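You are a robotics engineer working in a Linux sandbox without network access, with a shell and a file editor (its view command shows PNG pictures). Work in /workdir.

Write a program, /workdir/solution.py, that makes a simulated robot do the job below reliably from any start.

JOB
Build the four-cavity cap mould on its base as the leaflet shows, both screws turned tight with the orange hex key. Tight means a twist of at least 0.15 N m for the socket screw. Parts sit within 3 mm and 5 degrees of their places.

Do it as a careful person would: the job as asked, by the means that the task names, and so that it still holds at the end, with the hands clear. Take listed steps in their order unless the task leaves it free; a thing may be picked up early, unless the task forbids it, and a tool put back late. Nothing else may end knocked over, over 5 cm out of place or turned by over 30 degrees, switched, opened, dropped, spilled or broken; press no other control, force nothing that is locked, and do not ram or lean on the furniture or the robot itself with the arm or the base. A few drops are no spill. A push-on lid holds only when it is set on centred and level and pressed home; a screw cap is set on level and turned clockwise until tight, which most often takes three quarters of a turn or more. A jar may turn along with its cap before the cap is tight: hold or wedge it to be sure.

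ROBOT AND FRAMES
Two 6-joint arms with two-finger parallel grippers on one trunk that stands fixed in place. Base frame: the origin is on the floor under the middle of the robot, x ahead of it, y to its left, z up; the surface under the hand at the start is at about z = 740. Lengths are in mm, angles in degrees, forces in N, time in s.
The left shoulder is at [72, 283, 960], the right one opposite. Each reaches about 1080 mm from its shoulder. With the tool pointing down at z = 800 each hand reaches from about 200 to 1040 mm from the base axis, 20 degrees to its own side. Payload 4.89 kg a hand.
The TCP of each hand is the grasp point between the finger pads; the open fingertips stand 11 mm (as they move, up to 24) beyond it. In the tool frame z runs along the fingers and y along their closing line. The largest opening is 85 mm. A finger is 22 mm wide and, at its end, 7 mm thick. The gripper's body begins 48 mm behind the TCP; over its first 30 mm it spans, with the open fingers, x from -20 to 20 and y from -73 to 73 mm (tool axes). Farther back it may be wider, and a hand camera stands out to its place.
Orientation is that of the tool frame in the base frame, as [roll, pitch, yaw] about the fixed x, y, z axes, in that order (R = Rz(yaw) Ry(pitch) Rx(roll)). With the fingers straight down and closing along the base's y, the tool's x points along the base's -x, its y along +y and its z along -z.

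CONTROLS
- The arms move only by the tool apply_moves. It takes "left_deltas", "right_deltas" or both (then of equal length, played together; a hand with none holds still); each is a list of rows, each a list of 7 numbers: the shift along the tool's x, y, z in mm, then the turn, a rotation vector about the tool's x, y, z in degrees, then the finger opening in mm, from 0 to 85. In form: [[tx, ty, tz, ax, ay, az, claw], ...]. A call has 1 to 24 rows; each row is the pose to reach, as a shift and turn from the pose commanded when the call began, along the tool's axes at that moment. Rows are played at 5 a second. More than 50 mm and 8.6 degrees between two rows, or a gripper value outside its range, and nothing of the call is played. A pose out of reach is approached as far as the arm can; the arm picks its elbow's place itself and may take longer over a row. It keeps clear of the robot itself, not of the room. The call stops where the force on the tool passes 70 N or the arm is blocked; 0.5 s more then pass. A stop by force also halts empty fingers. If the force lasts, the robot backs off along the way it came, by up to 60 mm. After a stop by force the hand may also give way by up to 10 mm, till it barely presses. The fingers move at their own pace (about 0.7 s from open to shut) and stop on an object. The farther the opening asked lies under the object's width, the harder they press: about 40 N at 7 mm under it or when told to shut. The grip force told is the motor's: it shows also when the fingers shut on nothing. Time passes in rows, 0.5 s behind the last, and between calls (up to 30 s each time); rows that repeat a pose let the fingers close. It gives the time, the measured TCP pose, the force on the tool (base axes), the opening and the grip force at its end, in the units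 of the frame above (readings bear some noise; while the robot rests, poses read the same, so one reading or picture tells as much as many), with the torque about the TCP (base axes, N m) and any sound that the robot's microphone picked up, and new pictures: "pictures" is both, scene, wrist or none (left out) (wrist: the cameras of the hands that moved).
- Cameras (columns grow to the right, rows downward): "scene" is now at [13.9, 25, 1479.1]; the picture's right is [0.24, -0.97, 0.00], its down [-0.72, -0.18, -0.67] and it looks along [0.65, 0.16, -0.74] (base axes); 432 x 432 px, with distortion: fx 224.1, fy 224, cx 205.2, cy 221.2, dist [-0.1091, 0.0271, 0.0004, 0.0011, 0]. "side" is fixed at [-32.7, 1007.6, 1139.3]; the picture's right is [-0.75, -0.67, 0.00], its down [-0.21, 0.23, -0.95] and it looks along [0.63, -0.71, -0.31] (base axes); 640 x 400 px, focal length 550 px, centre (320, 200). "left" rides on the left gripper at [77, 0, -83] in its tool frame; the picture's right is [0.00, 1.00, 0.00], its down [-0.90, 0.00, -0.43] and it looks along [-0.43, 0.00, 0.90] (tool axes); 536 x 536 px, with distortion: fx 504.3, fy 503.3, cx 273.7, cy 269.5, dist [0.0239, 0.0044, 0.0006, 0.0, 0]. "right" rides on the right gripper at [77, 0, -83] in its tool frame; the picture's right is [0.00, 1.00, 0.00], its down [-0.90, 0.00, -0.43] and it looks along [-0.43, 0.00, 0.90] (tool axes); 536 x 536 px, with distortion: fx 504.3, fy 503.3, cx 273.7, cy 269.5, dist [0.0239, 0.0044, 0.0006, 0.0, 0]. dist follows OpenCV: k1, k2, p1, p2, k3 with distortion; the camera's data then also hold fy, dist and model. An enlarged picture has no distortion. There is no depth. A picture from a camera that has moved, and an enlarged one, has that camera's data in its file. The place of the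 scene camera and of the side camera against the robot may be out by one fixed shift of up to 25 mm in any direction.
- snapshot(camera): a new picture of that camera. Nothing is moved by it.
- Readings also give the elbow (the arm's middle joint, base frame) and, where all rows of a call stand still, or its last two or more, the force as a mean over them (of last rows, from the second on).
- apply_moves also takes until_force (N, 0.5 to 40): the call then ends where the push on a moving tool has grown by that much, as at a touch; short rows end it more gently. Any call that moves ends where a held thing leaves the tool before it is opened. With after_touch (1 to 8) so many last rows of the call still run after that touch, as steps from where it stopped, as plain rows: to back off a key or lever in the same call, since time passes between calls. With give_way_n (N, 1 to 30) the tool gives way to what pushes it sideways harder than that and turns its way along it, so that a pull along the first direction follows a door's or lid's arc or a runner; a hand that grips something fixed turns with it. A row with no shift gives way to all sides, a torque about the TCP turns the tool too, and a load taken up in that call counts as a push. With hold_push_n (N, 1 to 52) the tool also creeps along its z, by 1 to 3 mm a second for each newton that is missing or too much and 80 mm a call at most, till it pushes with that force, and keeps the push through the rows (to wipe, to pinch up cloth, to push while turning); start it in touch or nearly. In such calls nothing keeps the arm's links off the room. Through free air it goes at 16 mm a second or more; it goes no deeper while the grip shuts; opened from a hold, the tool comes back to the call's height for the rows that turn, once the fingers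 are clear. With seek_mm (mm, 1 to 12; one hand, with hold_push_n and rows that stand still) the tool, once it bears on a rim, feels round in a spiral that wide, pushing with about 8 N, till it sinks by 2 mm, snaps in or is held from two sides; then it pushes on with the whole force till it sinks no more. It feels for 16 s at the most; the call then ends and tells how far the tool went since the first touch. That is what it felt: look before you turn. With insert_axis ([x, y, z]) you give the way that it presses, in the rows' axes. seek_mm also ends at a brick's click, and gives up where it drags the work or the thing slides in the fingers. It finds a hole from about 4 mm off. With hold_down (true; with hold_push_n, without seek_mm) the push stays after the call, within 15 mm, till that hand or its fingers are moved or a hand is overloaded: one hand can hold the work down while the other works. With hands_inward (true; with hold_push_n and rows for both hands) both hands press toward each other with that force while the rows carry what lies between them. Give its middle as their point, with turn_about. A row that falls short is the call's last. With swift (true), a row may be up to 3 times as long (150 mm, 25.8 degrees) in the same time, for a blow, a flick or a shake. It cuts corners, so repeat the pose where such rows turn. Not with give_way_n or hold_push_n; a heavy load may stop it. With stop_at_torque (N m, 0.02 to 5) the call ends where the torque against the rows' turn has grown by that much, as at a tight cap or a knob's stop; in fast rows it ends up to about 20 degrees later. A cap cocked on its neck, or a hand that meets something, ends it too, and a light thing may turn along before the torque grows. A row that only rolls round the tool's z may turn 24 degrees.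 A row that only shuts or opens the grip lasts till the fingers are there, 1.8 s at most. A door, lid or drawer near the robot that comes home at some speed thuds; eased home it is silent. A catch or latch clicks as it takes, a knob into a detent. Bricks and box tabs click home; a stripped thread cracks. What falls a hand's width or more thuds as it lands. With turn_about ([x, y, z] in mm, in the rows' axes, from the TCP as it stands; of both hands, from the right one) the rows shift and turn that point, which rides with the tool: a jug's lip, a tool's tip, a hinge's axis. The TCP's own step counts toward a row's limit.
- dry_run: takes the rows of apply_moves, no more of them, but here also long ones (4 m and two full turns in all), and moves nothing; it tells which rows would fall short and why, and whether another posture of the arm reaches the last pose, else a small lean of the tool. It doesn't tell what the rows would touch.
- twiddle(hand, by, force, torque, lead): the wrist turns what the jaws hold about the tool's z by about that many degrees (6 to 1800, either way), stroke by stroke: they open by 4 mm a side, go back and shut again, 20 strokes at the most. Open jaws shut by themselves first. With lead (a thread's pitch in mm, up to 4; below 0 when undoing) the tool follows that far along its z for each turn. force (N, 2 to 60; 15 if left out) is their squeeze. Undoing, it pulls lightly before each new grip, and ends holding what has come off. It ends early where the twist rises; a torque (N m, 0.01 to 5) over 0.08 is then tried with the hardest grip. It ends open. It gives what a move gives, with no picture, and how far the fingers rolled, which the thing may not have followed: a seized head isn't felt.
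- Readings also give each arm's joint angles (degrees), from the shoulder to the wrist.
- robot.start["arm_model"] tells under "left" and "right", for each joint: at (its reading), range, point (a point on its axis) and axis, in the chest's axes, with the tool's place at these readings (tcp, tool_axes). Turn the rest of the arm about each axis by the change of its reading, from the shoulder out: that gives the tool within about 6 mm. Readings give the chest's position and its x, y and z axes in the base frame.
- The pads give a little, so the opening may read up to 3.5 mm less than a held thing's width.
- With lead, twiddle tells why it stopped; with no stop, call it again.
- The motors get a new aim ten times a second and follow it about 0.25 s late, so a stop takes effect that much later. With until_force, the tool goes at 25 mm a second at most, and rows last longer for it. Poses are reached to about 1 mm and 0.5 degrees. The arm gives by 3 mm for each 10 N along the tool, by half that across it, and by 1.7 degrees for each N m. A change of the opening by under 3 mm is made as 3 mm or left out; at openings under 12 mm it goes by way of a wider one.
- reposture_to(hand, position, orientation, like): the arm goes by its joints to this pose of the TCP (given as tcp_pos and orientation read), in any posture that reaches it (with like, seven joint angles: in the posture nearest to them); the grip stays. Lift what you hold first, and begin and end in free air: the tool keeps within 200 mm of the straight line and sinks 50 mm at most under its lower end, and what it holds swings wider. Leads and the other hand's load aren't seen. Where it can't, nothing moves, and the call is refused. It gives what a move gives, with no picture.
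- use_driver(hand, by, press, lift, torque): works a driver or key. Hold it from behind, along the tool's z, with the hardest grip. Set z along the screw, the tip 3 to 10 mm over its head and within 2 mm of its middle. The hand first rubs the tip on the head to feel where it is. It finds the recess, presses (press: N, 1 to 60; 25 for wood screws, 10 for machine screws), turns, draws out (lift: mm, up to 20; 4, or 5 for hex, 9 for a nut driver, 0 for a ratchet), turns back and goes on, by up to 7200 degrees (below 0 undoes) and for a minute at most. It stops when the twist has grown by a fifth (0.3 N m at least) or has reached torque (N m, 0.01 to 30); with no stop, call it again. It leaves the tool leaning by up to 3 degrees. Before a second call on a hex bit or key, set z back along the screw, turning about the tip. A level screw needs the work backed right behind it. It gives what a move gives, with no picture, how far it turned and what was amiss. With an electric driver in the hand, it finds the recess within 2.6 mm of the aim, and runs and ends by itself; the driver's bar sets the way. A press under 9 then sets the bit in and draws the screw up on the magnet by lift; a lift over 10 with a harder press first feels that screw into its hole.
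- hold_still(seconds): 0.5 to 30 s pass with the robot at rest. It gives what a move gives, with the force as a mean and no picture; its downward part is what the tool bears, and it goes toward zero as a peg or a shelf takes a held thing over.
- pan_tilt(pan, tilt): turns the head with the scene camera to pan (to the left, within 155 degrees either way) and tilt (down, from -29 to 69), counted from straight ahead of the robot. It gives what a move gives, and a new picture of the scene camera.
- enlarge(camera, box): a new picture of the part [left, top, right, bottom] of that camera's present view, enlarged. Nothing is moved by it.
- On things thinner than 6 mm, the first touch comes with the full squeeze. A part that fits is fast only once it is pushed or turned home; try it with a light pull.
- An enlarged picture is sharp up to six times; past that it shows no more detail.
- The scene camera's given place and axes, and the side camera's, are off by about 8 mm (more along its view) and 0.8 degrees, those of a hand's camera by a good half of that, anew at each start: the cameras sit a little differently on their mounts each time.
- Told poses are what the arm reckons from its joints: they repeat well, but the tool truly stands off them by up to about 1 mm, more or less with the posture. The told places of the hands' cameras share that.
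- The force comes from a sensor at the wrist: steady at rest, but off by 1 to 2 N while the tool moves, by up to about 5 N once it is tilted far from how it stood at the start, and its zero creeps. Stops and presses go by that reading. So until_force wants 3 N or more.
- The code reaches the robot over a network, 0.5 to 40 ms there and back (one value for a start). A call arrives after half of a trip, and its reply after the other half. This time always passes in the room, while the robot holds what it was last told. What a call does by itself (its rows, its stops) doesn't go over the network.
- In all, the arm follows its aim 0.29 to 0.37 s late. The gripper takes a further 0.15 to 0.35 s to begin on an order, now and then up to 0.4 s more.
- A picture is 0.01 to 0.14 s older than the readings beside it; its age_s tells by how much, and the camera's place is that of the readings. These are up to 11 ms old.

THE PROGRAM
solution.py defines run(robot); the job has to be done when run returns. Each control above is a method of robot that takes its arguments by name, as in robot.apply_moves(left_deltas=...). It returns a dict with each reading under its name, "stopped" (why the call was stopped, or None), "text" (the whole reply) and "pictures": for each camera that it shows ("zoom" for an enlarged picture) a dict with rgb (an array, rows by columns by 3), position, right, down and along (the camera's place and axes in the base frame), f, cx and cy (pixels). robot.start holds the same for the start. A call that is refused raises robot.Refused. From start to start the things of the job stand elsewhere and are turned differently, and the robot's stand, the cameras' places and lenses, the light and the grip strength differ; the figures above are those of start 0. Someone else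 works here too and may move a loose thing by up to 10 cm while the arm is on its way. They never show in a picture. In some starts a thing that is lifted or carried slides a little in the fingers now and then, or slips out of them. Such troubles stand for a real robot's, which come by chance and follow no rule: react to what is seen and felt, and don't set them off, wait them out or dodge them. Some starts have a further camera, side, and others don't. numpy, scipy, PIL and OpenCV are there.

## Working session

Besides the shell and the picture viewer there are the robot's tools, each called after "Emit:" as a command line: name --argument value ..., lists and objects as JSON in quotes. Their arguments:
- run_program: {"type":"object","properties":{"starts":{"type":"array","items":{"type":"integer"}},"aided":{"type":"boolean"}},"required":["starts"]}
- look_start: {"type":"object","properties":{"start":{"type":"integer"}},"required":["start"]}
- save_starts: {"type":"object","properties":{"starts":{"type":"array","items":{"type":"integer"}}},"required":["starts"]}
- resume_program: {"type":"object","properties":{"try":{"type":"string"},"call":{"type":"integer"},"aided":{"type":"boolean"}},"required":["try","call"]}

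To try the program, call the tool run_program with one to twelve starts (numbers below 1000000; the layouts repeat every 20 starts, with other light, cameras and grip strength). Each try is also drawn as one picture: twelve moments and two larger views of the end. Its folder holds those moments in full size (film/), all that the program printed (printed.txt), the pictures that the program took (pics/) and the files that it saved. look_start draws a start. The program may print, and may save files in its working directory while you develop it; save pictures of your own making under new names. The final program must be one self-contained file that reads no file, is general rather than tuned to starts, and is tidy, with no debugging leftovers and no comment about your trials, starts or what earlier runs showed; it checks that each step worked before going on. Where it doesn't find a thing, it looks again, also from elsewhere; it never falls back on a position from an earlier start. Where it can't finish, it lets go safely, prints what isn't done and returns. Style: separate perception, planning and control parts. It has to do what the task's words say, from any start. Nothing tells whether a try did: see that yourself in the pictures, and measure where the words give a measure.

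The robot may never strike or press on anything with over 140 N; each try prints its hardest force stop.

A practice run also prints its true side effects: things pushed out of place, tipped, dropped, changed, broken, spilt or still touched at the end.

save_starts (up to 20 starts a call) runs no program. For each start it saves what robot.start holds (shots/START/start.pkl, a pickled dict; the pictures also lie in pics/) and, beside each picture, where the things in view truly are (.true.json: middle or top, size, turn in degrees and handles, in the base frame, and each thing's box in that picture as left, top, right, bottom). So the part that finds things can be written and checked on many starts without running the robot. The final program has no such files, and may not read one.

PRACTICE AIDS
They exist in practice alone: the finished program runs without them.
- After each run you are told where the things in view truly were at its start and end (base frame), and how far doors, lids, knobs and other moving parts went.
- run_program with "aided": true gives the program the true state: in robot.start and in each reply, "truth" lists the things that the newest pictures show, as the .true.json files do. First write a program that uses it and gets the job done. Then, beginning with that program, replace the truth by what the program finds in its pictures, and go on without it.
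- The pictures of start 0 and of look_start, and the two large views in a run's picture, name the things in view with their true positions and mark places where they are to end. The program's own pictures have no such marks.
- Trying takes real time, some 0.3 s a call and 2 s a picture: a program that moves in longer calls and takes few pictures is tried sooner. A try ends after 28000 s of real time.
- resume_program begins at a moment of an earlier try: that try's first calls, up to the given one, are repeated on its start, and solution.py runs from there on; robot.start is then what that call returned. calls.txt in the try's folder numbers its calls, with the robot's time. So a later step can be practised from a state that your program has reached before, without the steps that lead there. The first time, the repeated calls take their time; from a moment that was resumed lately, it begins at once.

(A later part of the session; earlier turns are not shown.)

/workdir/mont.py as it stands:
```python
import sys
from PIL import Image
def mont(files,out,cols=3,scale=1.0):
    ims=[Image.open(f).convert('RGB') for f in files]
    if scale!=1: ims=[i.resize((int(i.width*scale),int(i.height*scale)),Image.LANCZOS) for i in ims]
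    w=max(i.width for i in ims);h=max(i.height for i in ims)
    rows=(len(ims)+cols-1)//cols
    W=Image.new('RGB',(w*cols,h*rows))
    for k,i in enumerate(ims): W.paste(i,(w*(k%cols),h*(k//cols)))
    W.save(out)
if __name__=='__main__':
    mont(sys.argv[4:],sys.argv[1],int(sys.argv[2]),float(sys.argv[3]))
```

View /workdir/tmp/a.png

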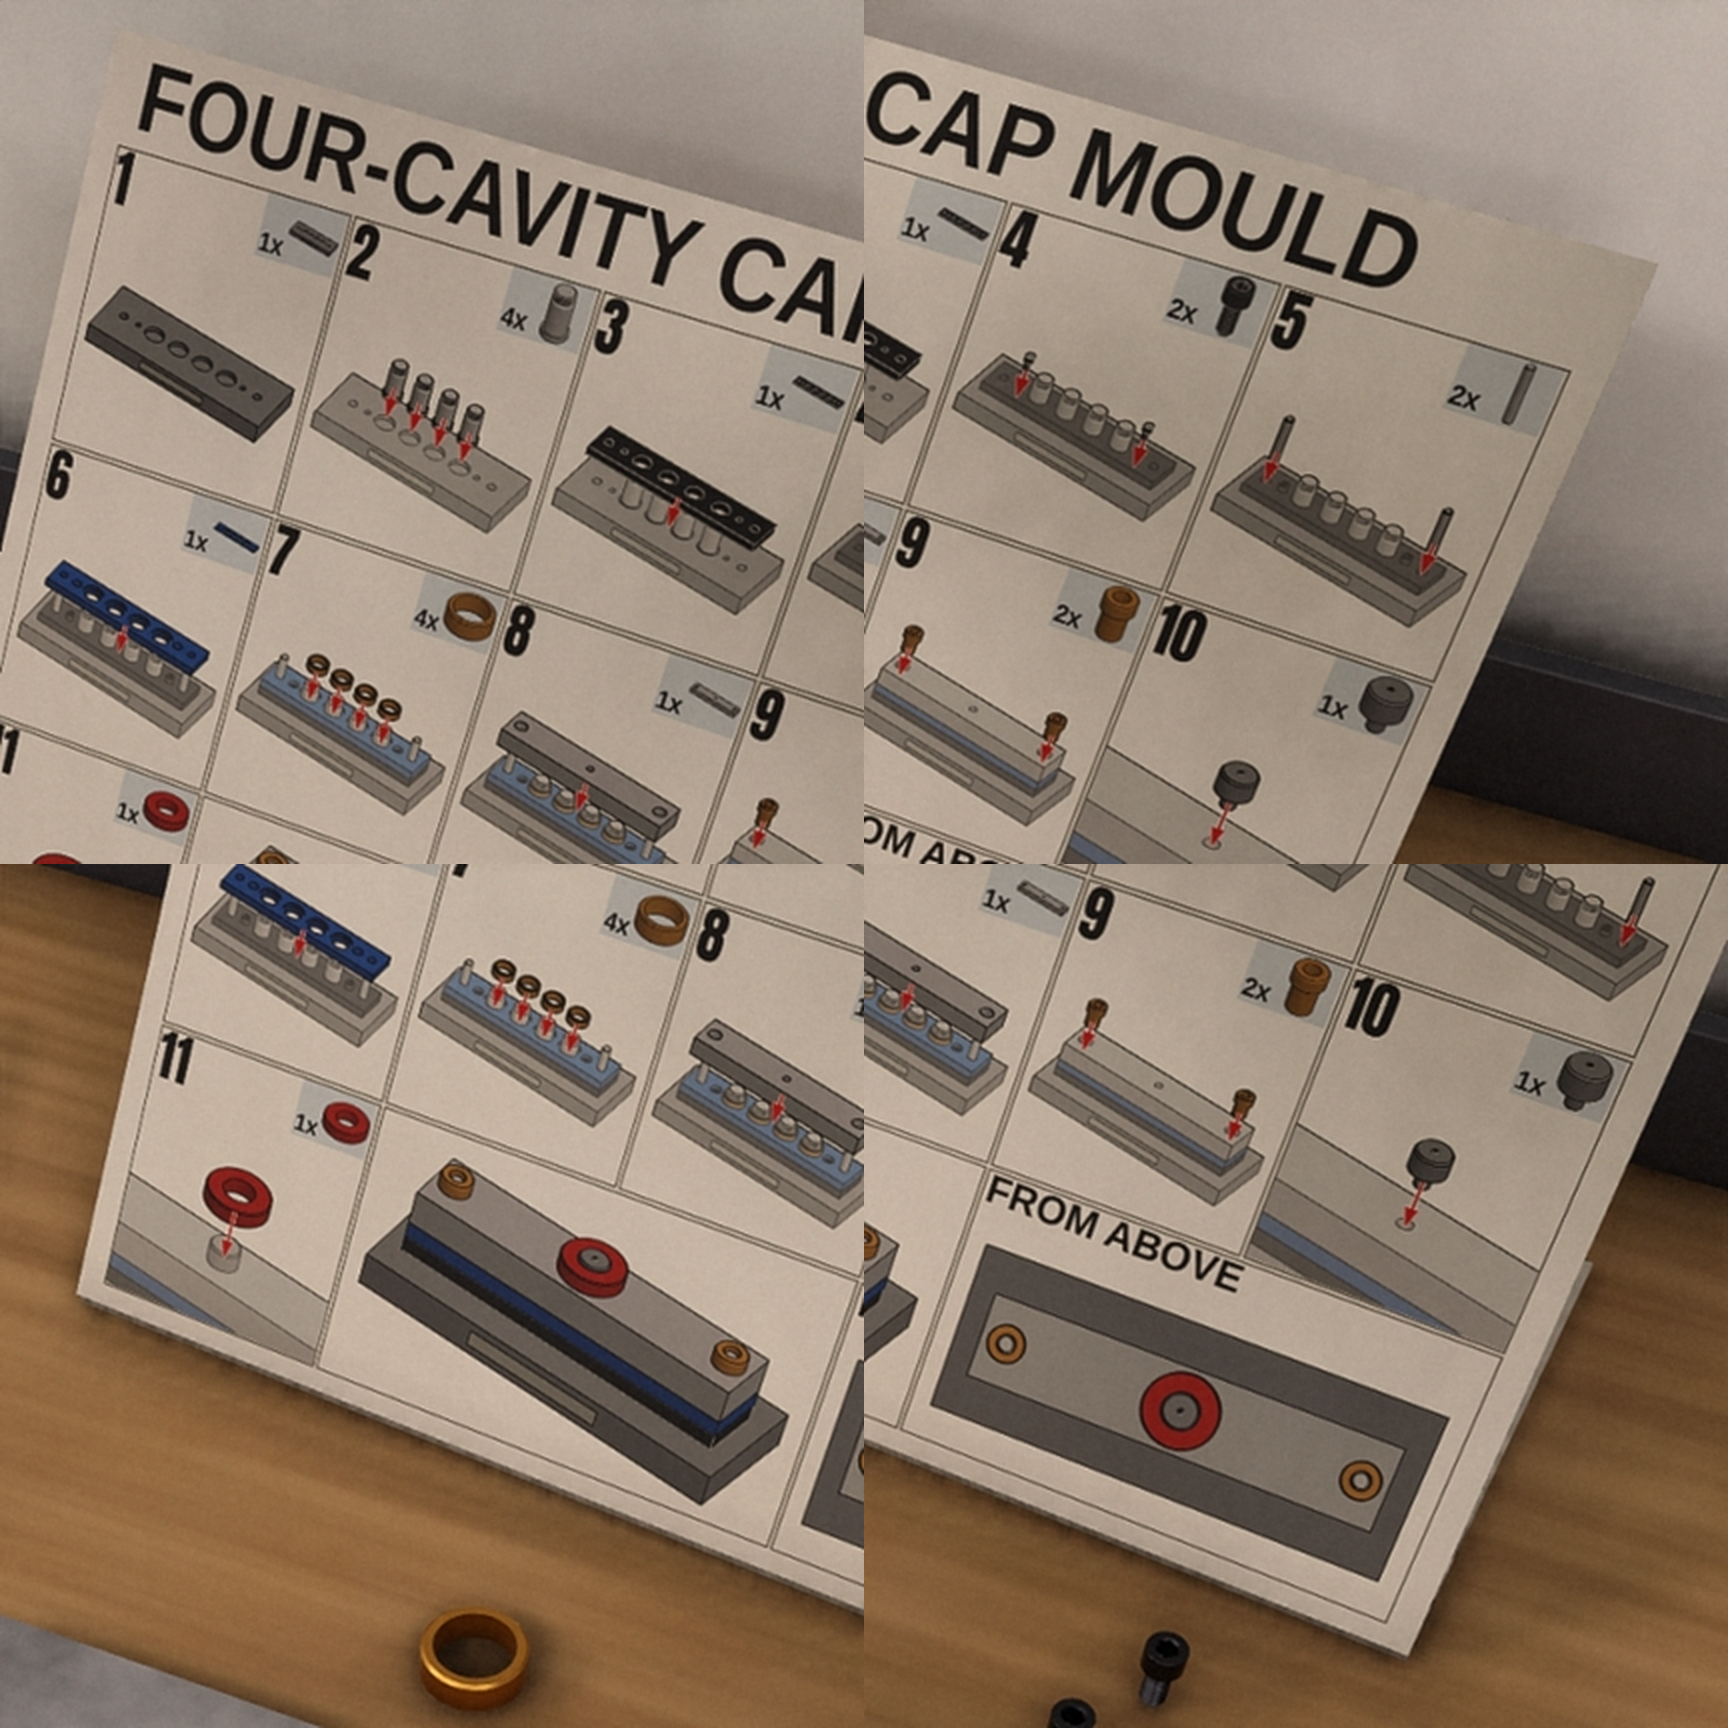

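View /workdir/tmp/b.png

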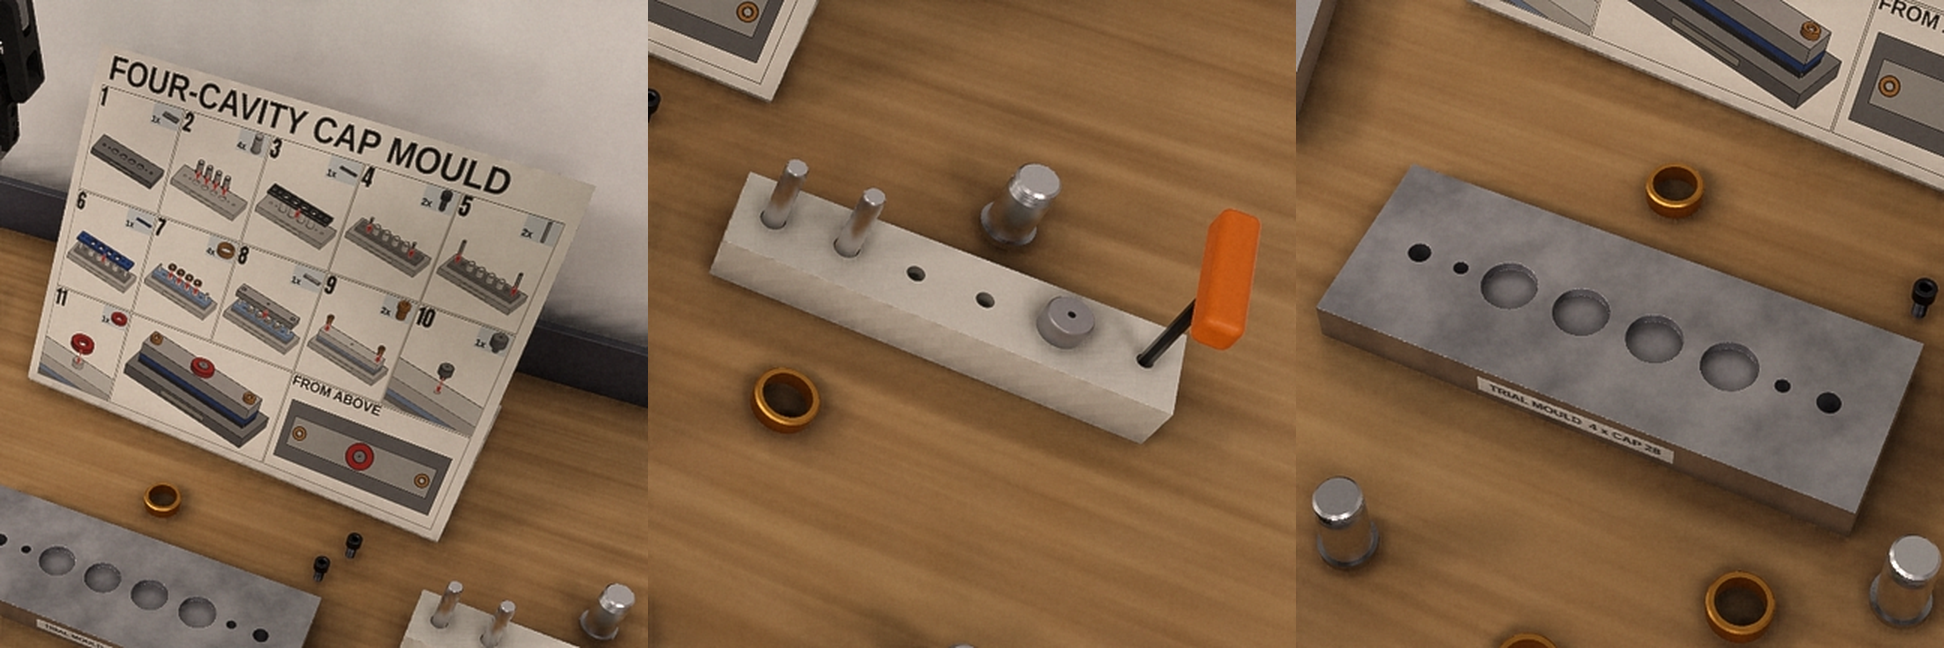

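```bash
cd /workdir
cat > lib0.py <<'EOF'
import numpy as np, pickle, time
from scipy.spatial.transform import Rotation as Rot
def down(psi, tilt=0.0):
    """tool pointing down, camera looks toward heading psi; tilt>0 leans the tool so the camera looks more straight down"""
    R0=np.array([[-1,0,0],[0,1,0],[0,0,-1.]])
    return Rot.from_euler('z',psi,degrees=True).as_matrix()@R0@Rot.from_euler('y',tilt,degrees=True).as_matrix()
class Arm:
    def __init__(s,robot,side,st):
        s.r=robot;s.side=side;s.st=st;s.claw=85.
    @property
    def p(s): return np.array(s.st['last'][s.side+'_tcp_pos'],float)
    @property
    def R(s): return Rot.from_euler('xyz',s.st['last'][s.side+'_orientation'],degrees=True).as_matrix()
    @property
    def F(s): return np.array(s.st['last'][s.side+'_force'],float)
    @property
    def T(s): return np.array(s.st['last'][s.side+'_wrist_torque'],float)
    @property
    def w(s): return s.st['last'][s.side+'_grip_width']
    def play(s,rows,**k):
        r=s.r.apply_moves(**{s.side+'_deltas':[[float(x) for x in row] for row in rows]},**k)
        s.st['last']=r
        return r
    def move(s,p,R=None,claw=None,step=45.,turn=8.,rest=0,**k):
        if claw is not None: s.claw=claw
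        if R is None: R=s.R
        for _ in range(5):
            d=s.R.T@(np.array(p,float)-s.p); a=Rot.from_matrix(s.R.T@R).as_rotvec(degrees=True)
            n=int(max(1,np.ceil(np.linalg.norm(d)/step),np.ceil(np.linalg.norm(a)/turn)))
            m=min(n,24-rest)
            rows=[[*(d*(i+1)/n),*(a*(i+1)/n),s.claw] for i in range(m)]
            if m==n: rows+= [rows[-1]]*rest
            r=s.play(rows,**k)
            if m==n or r['stopped']: break
        return r
    def grip(s,claw):
        s.claw=claw
        return s.play([[0,0,0,0,0,0,claw]])
    def say(s,tag=''):
        l=s.st['last']
        print(tag,'t',l['time'],s.p,l[s.side+'_orientation'],'F',s.F,'T',s.T,'w',s.w,l[s.side+'_gripper_force'],l['stopped'] or '')
    def snap(s):
        return s.r.snapshot(camera=s.side)['pictures'][s.side]
    def zoom(s,box):
        return s.r.enlarge(camera=s.side,box=[int(b) for b in box])['pictures']['zoom']
def arms(robot):
    st={'last':robot.start}
    return Arm(robot,'left',st),Arm(robot,'right',st)
EOF
cat > solution.py <<'EOF'
import sys; sys.path.insert(0,'/workdir')
from lib0 import *
def run(robot):
    L,Rr=arms(robot)
    out=[]
    def rec(p,tag): 
        p=dict(p);p['tcp']=L.p;p['R']=L.R;p['tag']=tag;p['q']=L.st['last']['left_joint angles'];out.append(p)
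    t=time.time()
    r=Rr.move([450,-450,1080]); print(r['text']); print(r.keys())
    c=np.array([453,212,765.])
    for psi,h,tilt in [(0,130,0),(0,40,0),(60,90,0),(120,90,0),(-60,90,0),(-120,90,0),(-180,90,0),(-90,100,20),(0,100,25)]:
        R=down(psi,tilt)
        along=R@np.array([-.4325,0,.9017]); campos=R@np.array([77,0,-83.])
        d=(h+campos[2])/-along[2]
        p=c-along*d-campos
        if abs(psi+60)<1: L.move(L.p,down(30))
        L.move(p,R); print(np.round(p,1)); L.say()
        L.move(p,R,rest=1); L.say()
        rec(L.snap(),'base')
    r=robot.snapshot(camera='left'); print(r.keys(),r['text'])
    rec(L.zoom([0,0,536,536]),'basez')
    print({k:v for k,v in out[-1].items() if k!='rgb'})
    pickle.dump(out,open('views.pkl','wb'))
    print(time.time()-t)
EOF
```

```text
(no output)
```

Emit:
run_program --starts '[1]' --aided true

```text
start 1: the program ran to its end; ended at 36 s after 31 calls; force stops 0; side effects: none; picture: runs/003_start1/film.png
truly, at the start (base frame, mm): mould base middle [453.0, 212.0, 752.0], turned -90.0 degrees; core retainer plate middle [269.0, 523.0, 746.0], turned 97.0 degrees; stripper plate middle [394.0, 550.0, 746.0], turned -88.0 degrees; cavity plate middle [629.0, 508.0, 753.0], turned -165.0 degrees; core middle [293.0, 287.0, 764.0], turned 48.0 degrees; stripper ring middle [566.0, 224.0, 746.0], turned -103.0 degrees; core middle [306.0, -164.0, 764.0], turned -10.0 degrees; stripper ring middle [267.0, 177.0, 746.0], turned 39.0 degrees; core middle [374.0, 29.0, 764.0], turned 84.0 degrees; stripper ring middle [337.0, 98.0, 746.0], turned -6.0 degrees; core middle [588.0, -155.0, 764.0], turned 157.0 degrees; stripper ring middle [428.0, -66.0, 746.0], turned -27.0 degrees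; guide pillar middle [516.0, -31.0, 783.0], turned -93.0 degrees; guide bush middle [272.0, -116.0, 756.0], turned 71.0 degrees; guide pillar middle [514.0, -71.0, 783.0], turned -93.0 degrees; guide bush middle [227.0, -194.0, 756.0], turned 86.0 degrees
truly, at the end (base frame, mm): mould base middle [453.0, 212.0, 752.0], turned -90.0 degrees; core retainer plate middle [269.0, 523.0, 746.0], turned 97.0 degrees; stripper plate middle [394.0, 550.0, 746.0], turned -88.0 degrees; cavity plate middle [629.0, 508.0, 753.0], turned -165.0 degrees; core middle [293.0, 287.0, 764.0], turned 48.0 degrees; stripper ring middle [566.0, 224.0, 746.0], turned -103.0 degrees; core middle [306.0, -164.0, 764.0], turned -10.0 degrees; stripper ring middle [267.0, 177.0, 746.0], turned 39.0 degrees; core middle [374.0, 29.0, 764.0], turned 84.0 degrees; stripper ring middle [337.0, 98.0, 746.0], turned -6.0 degrees; core middle [588.0, -155.0, 764.0], turned 157.0 degrees; stripper ring middle [428.0, -66.0, 746.0], turned -27.0 degrees; guide pillar middle [516.0, -31.0, 783.0], turned -93.0 degrees; guide bush middle [272.0, -116.0, 756.0], turned 71.0 degrees; guide pillar middle [514.0, -71.0, 783.0], turned -93.0 degrees; guide bush middle [227.0, -194.0, 756.0], turned 86.0 degrees
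0.02  0.  ] w 85.3 0.0 
 t 5.1 [428.3 212.4 894.9] [-180.0, 0.0, -180.0] F [ 0.   0.5 -0.1] T [-0.06  0.    0.01] w 85.3 0.0 
[471. 212. 805.]
 t 6.4 [470.9 211.8 805.6] [-180.0, -0.1, -180.0] F [-0.3  0.   0.1] T [ 0.01 -0.04  0.01] w 85.3 0.0 
 t 7.4 [470.5 211.8 804.5] [-180.0, 0.0, -180.0] F [0.  0.  0.1] T [0.01 0.   0.01] w 85.3 0.0 
[450.  206.8 855. ]
 t 9.7 [450.5 207.1 855.5] [-179.9, -0.4, -119.8] F [-0.2  0.6  0. ] T [-0.08 -0.02  0.  ] w 85.3 0.0 
 t 10.8 [450.  206.9 854.6] [180.0, 0.3, -120.4] F [0.3 0.3 0.7] T [-0.03  0.06  0.  ] w 85.3 0.0 
[456.  206.8 855. ]
 t 13.0 [455.5 206.8 854.8] [-180.0, -0.1, -59.5] F [0.4 0.1 0. ] T [-0.01  0.06  0.  ] w 85.3 0.0 
 t 14.1 [456.4 207.2 854.7] [180.0, -0.1, -60.1] F [-0.5  0.   0.4] T [ 0.   -0.08  0.  ] w 85.3 0.0 
[450.  217.2 855. ]
 t 20.2 [449.7 216.9 855.3] [179.9, -0.1, 120.2] F [-0.1 -0.2  0. ] T [ 0.04 -0.01  0.  ] w 85.3 0.0 
 t 21.2 [449.7 216.9 855.4] [179.9, 0.0, 120.2] F [-0.2 -0.2  0. ] T [ 0.04 -0.03  0.  ] w 85.3 0.1 
[456.  217.2 855. ]
 t 23.5 [456.  217.7 854.4] [-179.9, 0.0, 59.7] F [-0.5  0.2  0. ] T [-0.02 -0.07  0.  ] w 85.3 0.0 
 t 24.5 [456.5 216.5 855.5] [-179.9, -0.1, 59.8] F [-0.2  0.5 -0.6] T [-0.07 -0.02  0.  ] w 85.3 0.1 
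[459. 212. 855.]
 t 26.8 [458.8 212.1 854.9] [179.6, 0.1, 0.1] F [ 0.1  0.3 -0.1] T [-0.03  0.03 -0.01] w 85.3 0.0 
 t 27.9 [458.8 212.  854.8] [-179.7, -0.2, 0.2] F [-0.2  0.7  0. ] T [-0.09 -0.02  0.  ] w 85.3 0.0 
[453.  188.2 865. ]
 t 30.9 [453.1 188.9 864.7] [-179.8, -19.9, 90.0] F [0.  0.5 0.1] T [-0.05  0.05 -0.02] w 85.3 0.1 
 t 32.0 [452.8 187.6 865.7] [-179.8, -19.8, 89.9] F [-0.2  0.6  0. ] T [-0.07  0.03 -0.02] w 85.3 0.1 
[485.4 212.  865. ]
 t 35.1 [485.9 211.9 864.5] [179.9, -24.9, 179.8] F [-0.7  2.1 -1. ] T [-0.27 -0.02  0.13] w 85.3 0.1 
 t 36.1 [486.4 212.1 865.6] [179.9, -24.9, -179.8] F [ 0.2  1.4 -1. ] T [-0.18  0.1   0.09] w 85.3 0.0 
dict_keys(['stopped', 'text', 'taken', 'truth', 'pictures']) taken
{'position': array([451.3, 211.2, 973.4]), 'right': array([-0.0029,  1.    ,  0.0026]), 'down': array([0.9999, 0.0029, 0.0102]), 'along': array([ 0.0102,  0.0027, -0.9999]), 'f': 506.9, 'cx': 273.5, 'cy': 269.7, 'age_s': 0.049, 'tcp': array([486.4, 212.1, 865.6]), 'R': array([[-9.07038488e-01, -2.75580483e-03, -4.21038699e-01],
       [-3.16617447e-03,  9.99994950e-01,  2.75630713e-04],
       [ 4.21035813e-01,  1.58308965e-03, -9.07042633e-01]]), 'tag': 'basez', 'q': [7.8, 19.9, 0.0, 106.5, 101.7, 86.7, 7.3]}
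42.63477158546448
```

```bash
cd /workdir && head -30 runs/003_start1/printed.txt; python3 mont.py tmp/a.png 4 0.9 $(ls runs/003_start1/pics/*.png | grep -v 000_); cat runs/003_start1/pics/00[1-3]_left.json; ls runs/003_start1/pics
```

```text
time: 2.1
left_tcp_pos: [544.7, 391.2, 1077.2]
left_orientation: [180.0, 0.1, 180.0]
left_force: [0.0, -0.1, 0.1]
left_wrist_torque: [0.01, 0.01, 0.0]
left_grip_width: 85.3
left_gripper_force: 0.1
left_joint angles: [-12.6, -2.7, 0.0, 102.3, 99.7, 90.0, -12.6]
left_elbow: [42.0, 408.9, 1384.9]
right_tcp_pos: [449.9, -449.7, 1079.9]
right_orientation: [179.8, 0.2, 180.0]
right_force: [-1.2, 0.6, 0.0]
right_wrist_torque: [-0.09, -0.17, 0.0]
right_grip_width: 85.3
right_gripper_force: 0.0
right_joint angles: [-24.6, -16.8, 0.0, 113.3, 96.6, 89.7, -24.6]
right_elbow: [-48.9, -363.0, 1366.9]
right joints allow a turn about the tool's z of: [200.0, -150.0]
chest position: [-0.2, 0.1, 960.0]
chest axes: [[1.0, -0.0001, 0.0], [0.0001, 1.0, -0.0001], [0.0, 0.0001, 1.0]]
head pan, tilt: [23.5, 55.5]
dict_keys(['stopped', 'text', 'time', 'left_tcp_pos', 'left_orientation', 'left_force', 'left_wrist_torque', 'left_grip_width', 'left_gripper_force', 'left_joint angles', 'left_elbow', 'right_tcp_pos', 'right_orientation', 'right_force', 'right_wrist_torque', 'right_grip_width', 'right_gripper_force', 'right_joint angles', 'right_elbow', "right joints allow a turn about the tool's z of", 'chest position', 'chest axes', 'head pan, tilt', 'truth', 'pictures'])
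[427.8 212.  895. ]
 t 4.1 [427.  211.7 894.7] [179.8, 0.1, -180.0] F [-0.2  0.6  0.7] T [-0.07 -0.02  0.  ] w 85.3 0.0 
 t 5.1 [428.3 212.4 894.9] [-180.0, 0.0, -180.0] F [ 0.   0.5 -0.1] T [-0.06  0.    0.01] w 85.3 0.0 
[471. 212. 805.]
 t 6.4 [470.9 211.8 805.6] [-180.0, -0.1, -180.0] F [-0.3  0.   0.1] T [ 0.01 -0.04  0.01] w 85.3 0.0 
 t 7.4 [470.5 211.8 804.5] [-180.0, 0.0, -180.0] F [0.  0.  0.1] T [0.01 0.   0.01] w 85.3 0.0 
[450.  206.8 855. ]
 t 9.7 [450.5 207.1 855.5] [-179.9, -0.4, -119.8] F [-0.2  0.6  0. ] T [-0.08 -0.02  0.  ] w 85.3 0.0 
000_left.json
000_left.png
000_right.json
000_right.png
000_scene.json
000_scene.png
000_side.json
000_side.png
005_left.json
005_left.png
008_left.json
008_left.png
012_left.json
012_left.png
015_left.json
015_left.png
020_left.json
020_left.png
024_left.json
024_left.png
027_left.json
027_left.png
031_left.json
031_left.png
035_left.json
035_left.png
036_left.json
036_left.png
037_zoom.json
037_zoom.pngcat: 'runs/003_start1/pics/00[1-3]_left.json': No such file or directory
```

View /workdir/tmp/a.png

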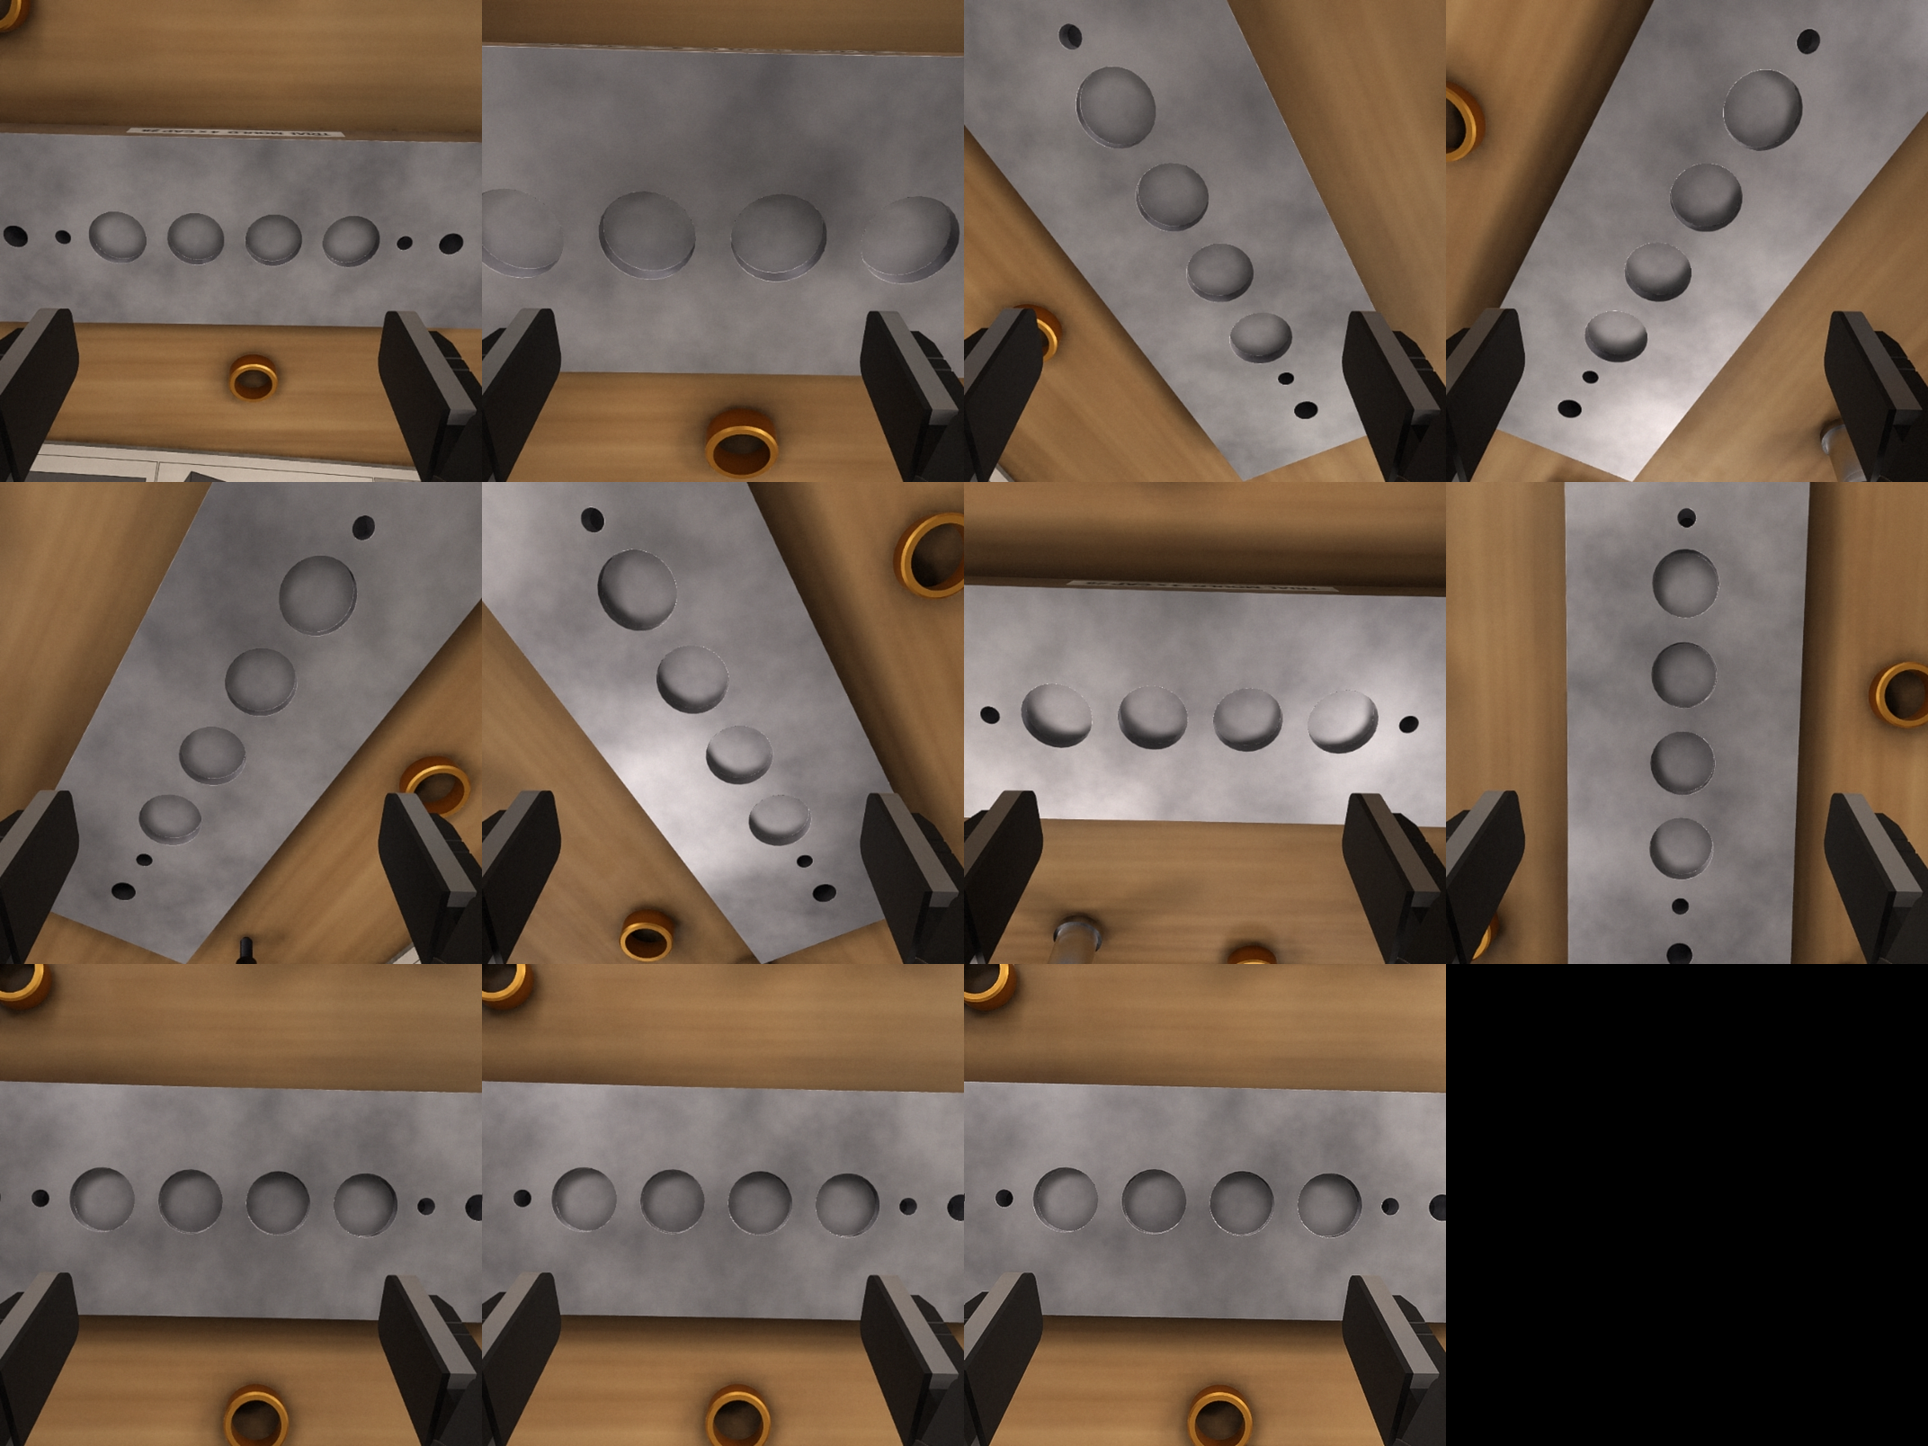

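```bash
cd /workdir && cat > vis0.py <<'EOF'
import numpy as np, cv2, pickle
from scipy.spatial.transform import Rotation as Rot
from scipy.optimize import least_squares
class View:
    def __init__(s,p,corr=None):
        s.raw=p; s.rgb=p['rgb']
        s.K=np.array([[p['f'],0,p['cx']],[0,p.get('fy',p['f']),p['cy']],[0,0,1.]])
        s.dist=np.array(p.get('dist',np.zeros(5)),float)
        R=np.c_[p['right'],p['down'],p['along']]
        u,_,v=np.linalg.svd(R); s.R0=u@v; s.c0=np.array(p['position'],float)
        s.set(np.zeros(6) if corr is None else corr)
    def set(s,corr):
        s.c=s.c0+s.R0@corr[:3]; s.R=s.R0@Rot.from_rotvec(corr[3:6],degrees=True).as_matrix(); return s
    def proj(s,P):
        q=(np.asarray(P,float)-s.c)@s.R
        x=q[...,0]/q[...,2];y=q[...,1]/q[...,2];r2=x*x+y*y
        k1,k2,p1,p2,k3=s.dist;g=1+r2*(k1+r2*(k2+r2*k3))
        xd=x*g+2*p1*x*y+p2*(r2+2*x*x);yd=y*g+p1*(r2+2*y*y)+2*p2*x*y
        return np.stack([s.K[0,0]*xd+s.K[0,2]-.5,s.K[1,1]*yd+s.K[1,2]-.5],-1)
    def back(s,uv,z):
        n=cv2.undistortPoints(np.array(uv,float).reshape(-1,1,2)+.5,s.K,s.dist).reshape(-1,2)
        d=np.c_[n,np.ones(len(n))]@s.R.T
        return s.c+d*((z-s.c[2])/d[:,2])[:,None]
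    def ortho(s,c,yaw,hx,hy,res):
        a=np.radians(yaw);ex=np.array([np.cos(a),np.sin(a),0]);ey=np.array([-np.sin(a),np.cos(a),0])
        X,Y=np.meshgrid(np.arange(-hx,hx+1e-6,res),np.arange(hy,-hy-1e-6,-res))
        uv=s.proj(np.array(c)+X[...,None]*ex+Y[...,None]*ey).astype(np.float32)
        return cv2.remap(s.rgb,uv[...,0],uv[...,1],cv2.INTER_CUBIC)
EOF
cat > tmp/cal.py <<'EOF'
import sys; sys.path.insert(0,'/workdir')
from vis0 import *
np.set_printoptions(precision=2,suppress=True,linewidth=150)
vs=pickle.load(open('runs/003_start1/views.pkl','rb'))
obs=[]
V=[View(p) for p in vs]
for i,(p,v) in enumerate(zip(vs,V)):
    print(p['R'].T@(v.c0-p['tcp']),Rot.from_matrix(p['R'].T@v.R0).as_rotvec(degrees=True))
    for j,y in enumerate([-118,-92,92,118]):
        c=np.array([453,212+y,765.])
        uv=v.proj(c)
        if uv.min()<0 or uv.max()>536: continue
        o=v.ortho(c,0,16,16,.1).astype(float).mean(2)
        m=(o<0.5*(np.median(o[o>0])+35)).astype(np.uint8)
        n,lab,st,ce=cv2.connectedComponentsWithStats(m)
        for k in range(1,n):
            if st[k,4]>3000 and st[k,0]>0 and st[k,1]>0 and st[k,0]+st[k,2]<321 and st[k,1]+st[k,3]<321:
                cn=max(cv2.findContours((lab==k).astype(np.uint8),cv2.RETR_EXTERNAL,cv2.CHAIN_APPROX_NONE)[0],key=len)
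                (ex,ey),(a,b),_=cv2.fitEllipse(cn)
                P=c+[ex*.1-16,16-ey*.1,0]
                obs.append((i,j,v.proj(P),(a+b)*.05))
print([(o[0],o[1],round(o[3],2)) for o in obs])
def res(x):
    r=[]
    for i,j,uv,_ in obs:
        y=[-x[10],-x[11],x[11],x[10]][j];a=np.radians(x[9])
        r.append(V[i].set(x[:6]).proj(x[6:9]+y*np.array([-np.sin(a),np.cos(a),0]))-uv)
    return np.r_[np.concatenate(r),(x[8]-765)*1]
s=least_squares(res,np.r_[np.zeros(6),453,212,765,0,118,92])
print(s.x,s.fun[:-1].reshape(-1,2).T,s.fun.std())
print(np.sqrt(np.diag(np.linalg.inv(s.jac.T@s.jac)))*s.fun.std())
EOF
python3 tmp/cal.py
```

```text
[ 77.1  -0.5 -83.2] [-20.02 -19.96  88.42]
[ 76.7  -0.6 -82.8] [-20.   -19.95  88.41]
[ 77.39  -0.55 -82.91] [-20.1  -19.96  88.39]
[ 77.18   0.23 -83.57] [-20.   -20.02  88.45]
[ 76.34  -0.2  -83.3 ] [-19.9  -19.93  88.45]
[ 76.6    0.02 -82.87] [-19.99 -19.99  88.35]
[ 76.89   0.53 -83.04] [-20.   -20.02  88.4 ]
[ 76.48   0.13 -83.43] [-19.87 -19.97  88.43]
[ 77.19  -0.63 -82.91] [-20.03 -19.94  88.35]
[ 77.23  -0.63 -83.  ] [-20.03 -19.94  88.36]
[(0, 0, 12.17), (0, 1, 7.84), (0, 2, 7.9), (2, 1, 7.68), (2, 2, 7.8), (3, 1, 7.83), (3, 2, 7.9), (3, 3, 12.1), (4, 0, 12.11), (4, 1, 7.81), (4, 2, 7.73), (5, 1, 7.71), (5, 2, 7.76), (6, 1, 7.86), (6, 2, 7.86), (7, 1, 7.86), (7, 2, 7.77), (8, 1, 7.92), (8, 2, 7.82), (9, 1, 7.86), (9, 2, 7.75)]
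[  3.76   3.39  -7.43   0.38   0.37  -0.26 453.44 211.29 765.18  -0.82 116.27  91.31] [[-0.2   0.12 -0.32  0.11  0.16  0.13  0.2   0.14 -0.    0.08  0.04  0.04 -0.12 -0.32 -0.3   0.06  0.16 -0.12  0.18 -0.07  0.02]
 [ 0.28  0.25 -0.05  0.39 -0.12 -0.13 -0.45 -0.3   0.09 -0.2  -0.34  0.32 -0.08  0.08 -0.08  0.31  0.27 -0.3   0.08 -0.12  0.11]] 0.20481376716926705
[0.19 0.17 0.71 0.04 0.05 0.16 0.02 0.02 0.1  0.17 0.38 0.31]
```

```bash
cd /workdir && cat > tmp/q.py <<'EOF'
import sys,json; sys.path.insert(0,'/workdir')
from vis0 import *
np.set_printoptions(precision=1,suppress=True,linewidth=150)
def load(f):
    p=json.load(open(f+'.json'));p['rgb']=cv2.imread(f+'.png')[...,::-1].copy();return View(p)
v=load('runs/002_start1/pics/001_zoom')
print(v.back(np.array([[162,497]])/1.5,752),'true 566,224')
print(v.back(np.array([[321,563],[354,540]])/1.5,765))
v=load('runs/002_start1/pics/000_scene')
print(v.back([[255,296]],750),v.back([[228,264]],746),'337,98')
EOF
python3 tmp/q.py
```

```text
[[558.6 226.9 752. ]] true 566,224
[[535.2  75.1 765. ]
 [569.6  56.4 765. ]]
[[265.   -5.3 750. ]] [[330.7 102.5 746. ]] 337,98
```

```bash
cd /workdir && cat > solution.py <<'EOF'
import sys; sys.path.insert(0,'/workdir')
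from lib0 import *
from vis0 import View
np.set_printoptions(precision=2,suppress=True,linewidth=150)
corr=np.array([3.76,3.39,-7.43,0.38,0.37,-0.26])
def run(robot):
    L,Rr=arms(robot)
    out=[]
    def rec(p,tag,c): 
        p=dict(p);p['tcp']=L.p;p['R']=L.R;p['tag']=tag;p['c']=np.array(c,float);out.append(p)
    Rr.move([450,-550,1080])
    def aim(c,psi,h,tilt):
        R=down(psi,tilt)
        along=R@np.array([-.4325,0,.9017]); campos=R@np.array([77,0,-83.])
        d=(h+campos[2])/-along[2]
        p=np.array(c)-along*d-campos
        if np.linalg.norm(p[:2]-L.p[:2])>60:
            L.move([*L.p[:2],max(L.p[2],950)]); L.move([*p[:2],max(p[2],950)],R)
        L.move(p,R,rest=1)
    first=None
    for tag,c,rad,h in [('core',[374,29,764],40,80),('ring',[337,98,746],28,90),('bush',[272,-116,756],32,80),('red',[272,-9,748],42,90),('screw',[542,72,752],26,90),
                    ('pillar',[516,-31,795],42,70),('sprue',[507.6,-190.8,785],32,150),('key',[505,-235,830],85,110),('holder',[511,-130,775],140,220)]:
        for psi,tilt in [(-25,-22),(-25,25)] if tag not in('key','holder','sprue') else [(-10,-20),(-70,0),(0,25)]:
            aim(c,psi,h,tilt)
            p=L.snap(); rec(p,tag+'_full',c)
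            v=View(p,corr); uv=v.proj(c); s=max(45,rad*507/np.linalg.norm(v.c-c))
            rec(L.zoom(np.clip([*(uv-s),*(uv+s)],0,536)),tag,c)
    for tag,c,yaw in [('retainer',[269,523,752],7),('stripper',[394,550,752],2),('cavity',[629,508,766],-75),('base',[453,212,765],0)]:
        aim(c,yaw,240,15); rec(L.snap(),tag+'_full',c)
        for off in(-95,0):
          cc=np.array(c)+off*np.array([-np.sin(np.radians(yaw)),np.cos(np.radians(yaw)),0])*(1 if tag!='base' else -1)
          if off==0 and tag!='cavity': continue
          for tilt in (0,25):
            aim(cc,yaw,100,tilt); rec(L.zoom([120,120,416,416]),tag,cc)
    pickle.dump(out,open('views.pkl','wb'))
    # repeatability
    L.move([340,380,900],down(0)); L.move([330,370,800],down(0),rest=2)
    cmd=np.zeros(3)
    for d in [[0,0,0],[0,0,0],[.3,0,0],[.3,0,0],[0,.3,0],[0,.3,0],[-20,0,-20],[20,0,20],[0,-20,-20],[0,20,20]]:
        L.play([[*d,0,0,0,85]]); cmd+=down(0)@np.array(d)
        v=View(L.snap())
        Rt=v.R0@np.c_[[0,1,0],[-.9017,0,-.4325],[-.4325,0,.9017]].T
        print(L.p-cmd-[330,370,800],v.c0-Rt@[77,0,-83]-cmd-[330,370,800],Rot.from_matrix(Rt@down(0).T).as_rotvec(degrees=True),Rot.from_matrix(L.R@down(0).T).as_rotvec(degrees=True))
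    for w in [85,70,56,40,25,10,0]:
        L.move([330,370,775],down(0),claw=w,rest=3)
        r=L.move([330,370,740],down(0),step=2,until_force=4); L.say(w)
    print(r['text'][:300])
    L.move([330,370,900],down(0))
EOF
```

```text
(no output)
```

Emit:
run_program --starts '[1]' --aided true

```text
start 1: the program ran to its end; ended at 179 s after 181 calls; force stops 0; side effects: none; picture: runs/004_start1/film.png
truly, at the start (base frame, mm): mould base middle [453.0, 212.0, 752.0], turned -90.0 degrees; core retainer plate middle [269.0, 523.0, 746.0], turned 97.0 degrees; stripper plate middle [394.0, 550.0, 746.0], turned -88.0 degrees; cavity plate middle [629.0, 508.0, 753.0], turned -165.0 degrees; core middle [293.0, 287.0, 764.0], turned 48.0 degrees; stripper ring middle [566.0, 224.0, 746.0], turned -103.0 degrees; core middle [306.0, -164.0, 764.0], turned -10.0 degrees; stripper ring middle [267.0, 177.0, 746.0], turned 39.0 degrees; core middle [374.0, 29.0, 764.0], turned 84.0 degrees; stripper ring middle [337.0, 98.0, 746.0], turned -6.0 degrees; core middle [588.0, -155.0, 764.0], turned 157.0 degrees; stripper ring middle [428.0, -66.0, 746.0], turned -27.0 degrees; guide pillar middle [516.0, -31.0, 783.0], turned -93.0 degrees; guide bush middle [272.0, -116.0, 756.0], turned 71.0 degrees; guide pillar middle [514.0, -71.0, 783.0], turned -93.0 degrees; guide bush middle [227.0, -194.0, 756.0], turned 86.0 degrees
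truly, at the end (base frame, mm): mould base middle [453.0, 212.0, 752.0], turned -90.0 degrees; core retainer plate middle [269.0, 523.0, 746.0], turned 97.0 degrees; stripper plate middle [394.0, 550.0, 746.0], turned -88.0 degrees; cavity plate middle [629.0, 508.0, 753.0], turned -165.0 degrees; core middle [293.0, 287.0, 764.0], turned 48.0 degrees; stripper ring middle [566.0, 224.0, 746.0], turned -103.0 degrees; core middle [306.0, -164.0, 764.0], turned -10.0 degrees; stripper ring middle [267.0, 177.0, 746.0], turned 39.0 degrees; core middle [374.0, 29.0, 764.0], turned 84.0 degrees; stripper ring middle [337.0, 98.0, 746.0], turned -6.0 degrees; core middle [588.0, -155.0, 764.0], turned 157.0 degrees; stripper ring middle [428.0, -66.0, 746.0], turned -27.0 degrees; guide pillar middle [516.0, -31.0, 783.0], turned -93.0 degrees; guide bush middle [272.0, -116.0, 756.0], turned 71.0 degrees; guide pillar middle [514.0, -71.0, 783.0], turned -93.0 degrees; guide bush middle [227.0, -194.0, 756.0], turned 86.0 degrees
[-0.3  0.   0.1] [-0.35 -0.48  0.16] [0.11 0.18 0.12] [0.1 0.  0.2]
[-0.3  0.   0.1] [-0.35 -0.47  0.16] [0.11 0.18 0.12] [0.1 0.  0.2]
[0.  0.  0.1] [-0.05 -0.48  0.16] [0.11 0.18 0.12] [0.1 0.  0.2]
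[0.3 0.  0.1] [ 0.25 -0.48  0.16] [0.11 0.18 0.12] [0.1 0.  0.2]
[-1.   0.2  0.2] [-1.16 -0.15  0.05] [0.12 0.18 0.14] [0.1 0.  0.2]
[-0.1  0.6  0.2] [-0.18 -0.07  0.13] [0.13 0.19 0.1 ] [0.1 0.  0.2]
[-0.5 -0.5  0.7] [-0.4  -0.98  0.52] [0.16 0.21 0.14] [0.1 0.  0.2]
[-1.1  0.2  0.1] [-1.11 -0.29 -0.  ] [0.09 0.15 0.13] [0.  0.  0.2]
[-0.8  0.3  0.4] [-1.11 -0.22 -0.  ] [0.26 0.15 0.15] [0.2 0.  0.2]
[-1.5  0.2  0.1] [-1.3  -0.21  0.31] [0.08 0.21 0.13] [0.  0.  0.2]
85 t 154.6 [330.6 370.4 756.9] [180.0, 0.0, 179.7] F [-0.1  0.4  0.1] T [-0.05 -0.02  0.02] w 85.3 0.0 
70 t 158.7 [330.3 370.1 759.2] [-180.0, 0.0, -179.8] F [0.4 0.5 0.3] T [-0.07  0.05  0.01] w 70.5 0.0 
56 t 162.7 [329.7 369.9 759.9] [180.0, 0.0, 179.7] F [0.2 0.  1.2] T [ 0.   -0.02  0.02] w 56.4 0.0 stopped in row 10 (left hand): the force on the tool changed by as much as was asked; the commanded pose now lies on the row's line, as far along as the tool got
40 t 166.4 [330.4 370.2 762.6] [-180.0, -0.1, -179.8] F [0.9 0.5 0.6] T [-0.06  0.1   0.  ] w 40.5 0.1 stopped in row 8 (left hand): the force on the tool changed by as much as was asked; the commanded pose now lies on the row's line, as far along as the tool got
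25 t 169.8 [329.9 370.1 764.5] [180.0, -0.1, 179.7] F [0.4 0.4 0.5] T [-0.05  0.07  0.01] w 25.1 0.0 
10 t 173.9 [329.8 370.  764.5] [-180.0, -0.1, -179.8] F [-0.1  0.   0.6] T [ 0.01 -0.04  0.03] w 10.5 0.0 stopped in row 9 (left hand): the force on the tool changed by as much as was asked; the commanded pose now lies on the row's line, as far along as the tool got
0 t 177.4 [329.4 369.8 764. ] [-180.0, -0.1, -179.8] F [0.5 0.6 0.6] T [-0.07  0.08  0.01] w 0.0 29.4 stopped in row 8 (left hand): the force on the tool changed by as much as was asked; the commanded pose now lies on the row's line, as far along as the tool got
time: 177.4
left_tcp_pos: [329.4, 369.8, 764.0]
left_orientation: [-180.0, -0.1, -179.8]
left_force: [0.5, 0.6, 0.6]
left_wrist_torque: [-0.07, 0.08, 0.01]
left_grip_width: 0.0
left_gripper_force: 29.4
left_joint angles: [-18.7, 4.5, 0.0, 159.8, 164.2, 90.0, -18.5]
left_elbow: [94.0, 424.0, 1384.1]
```

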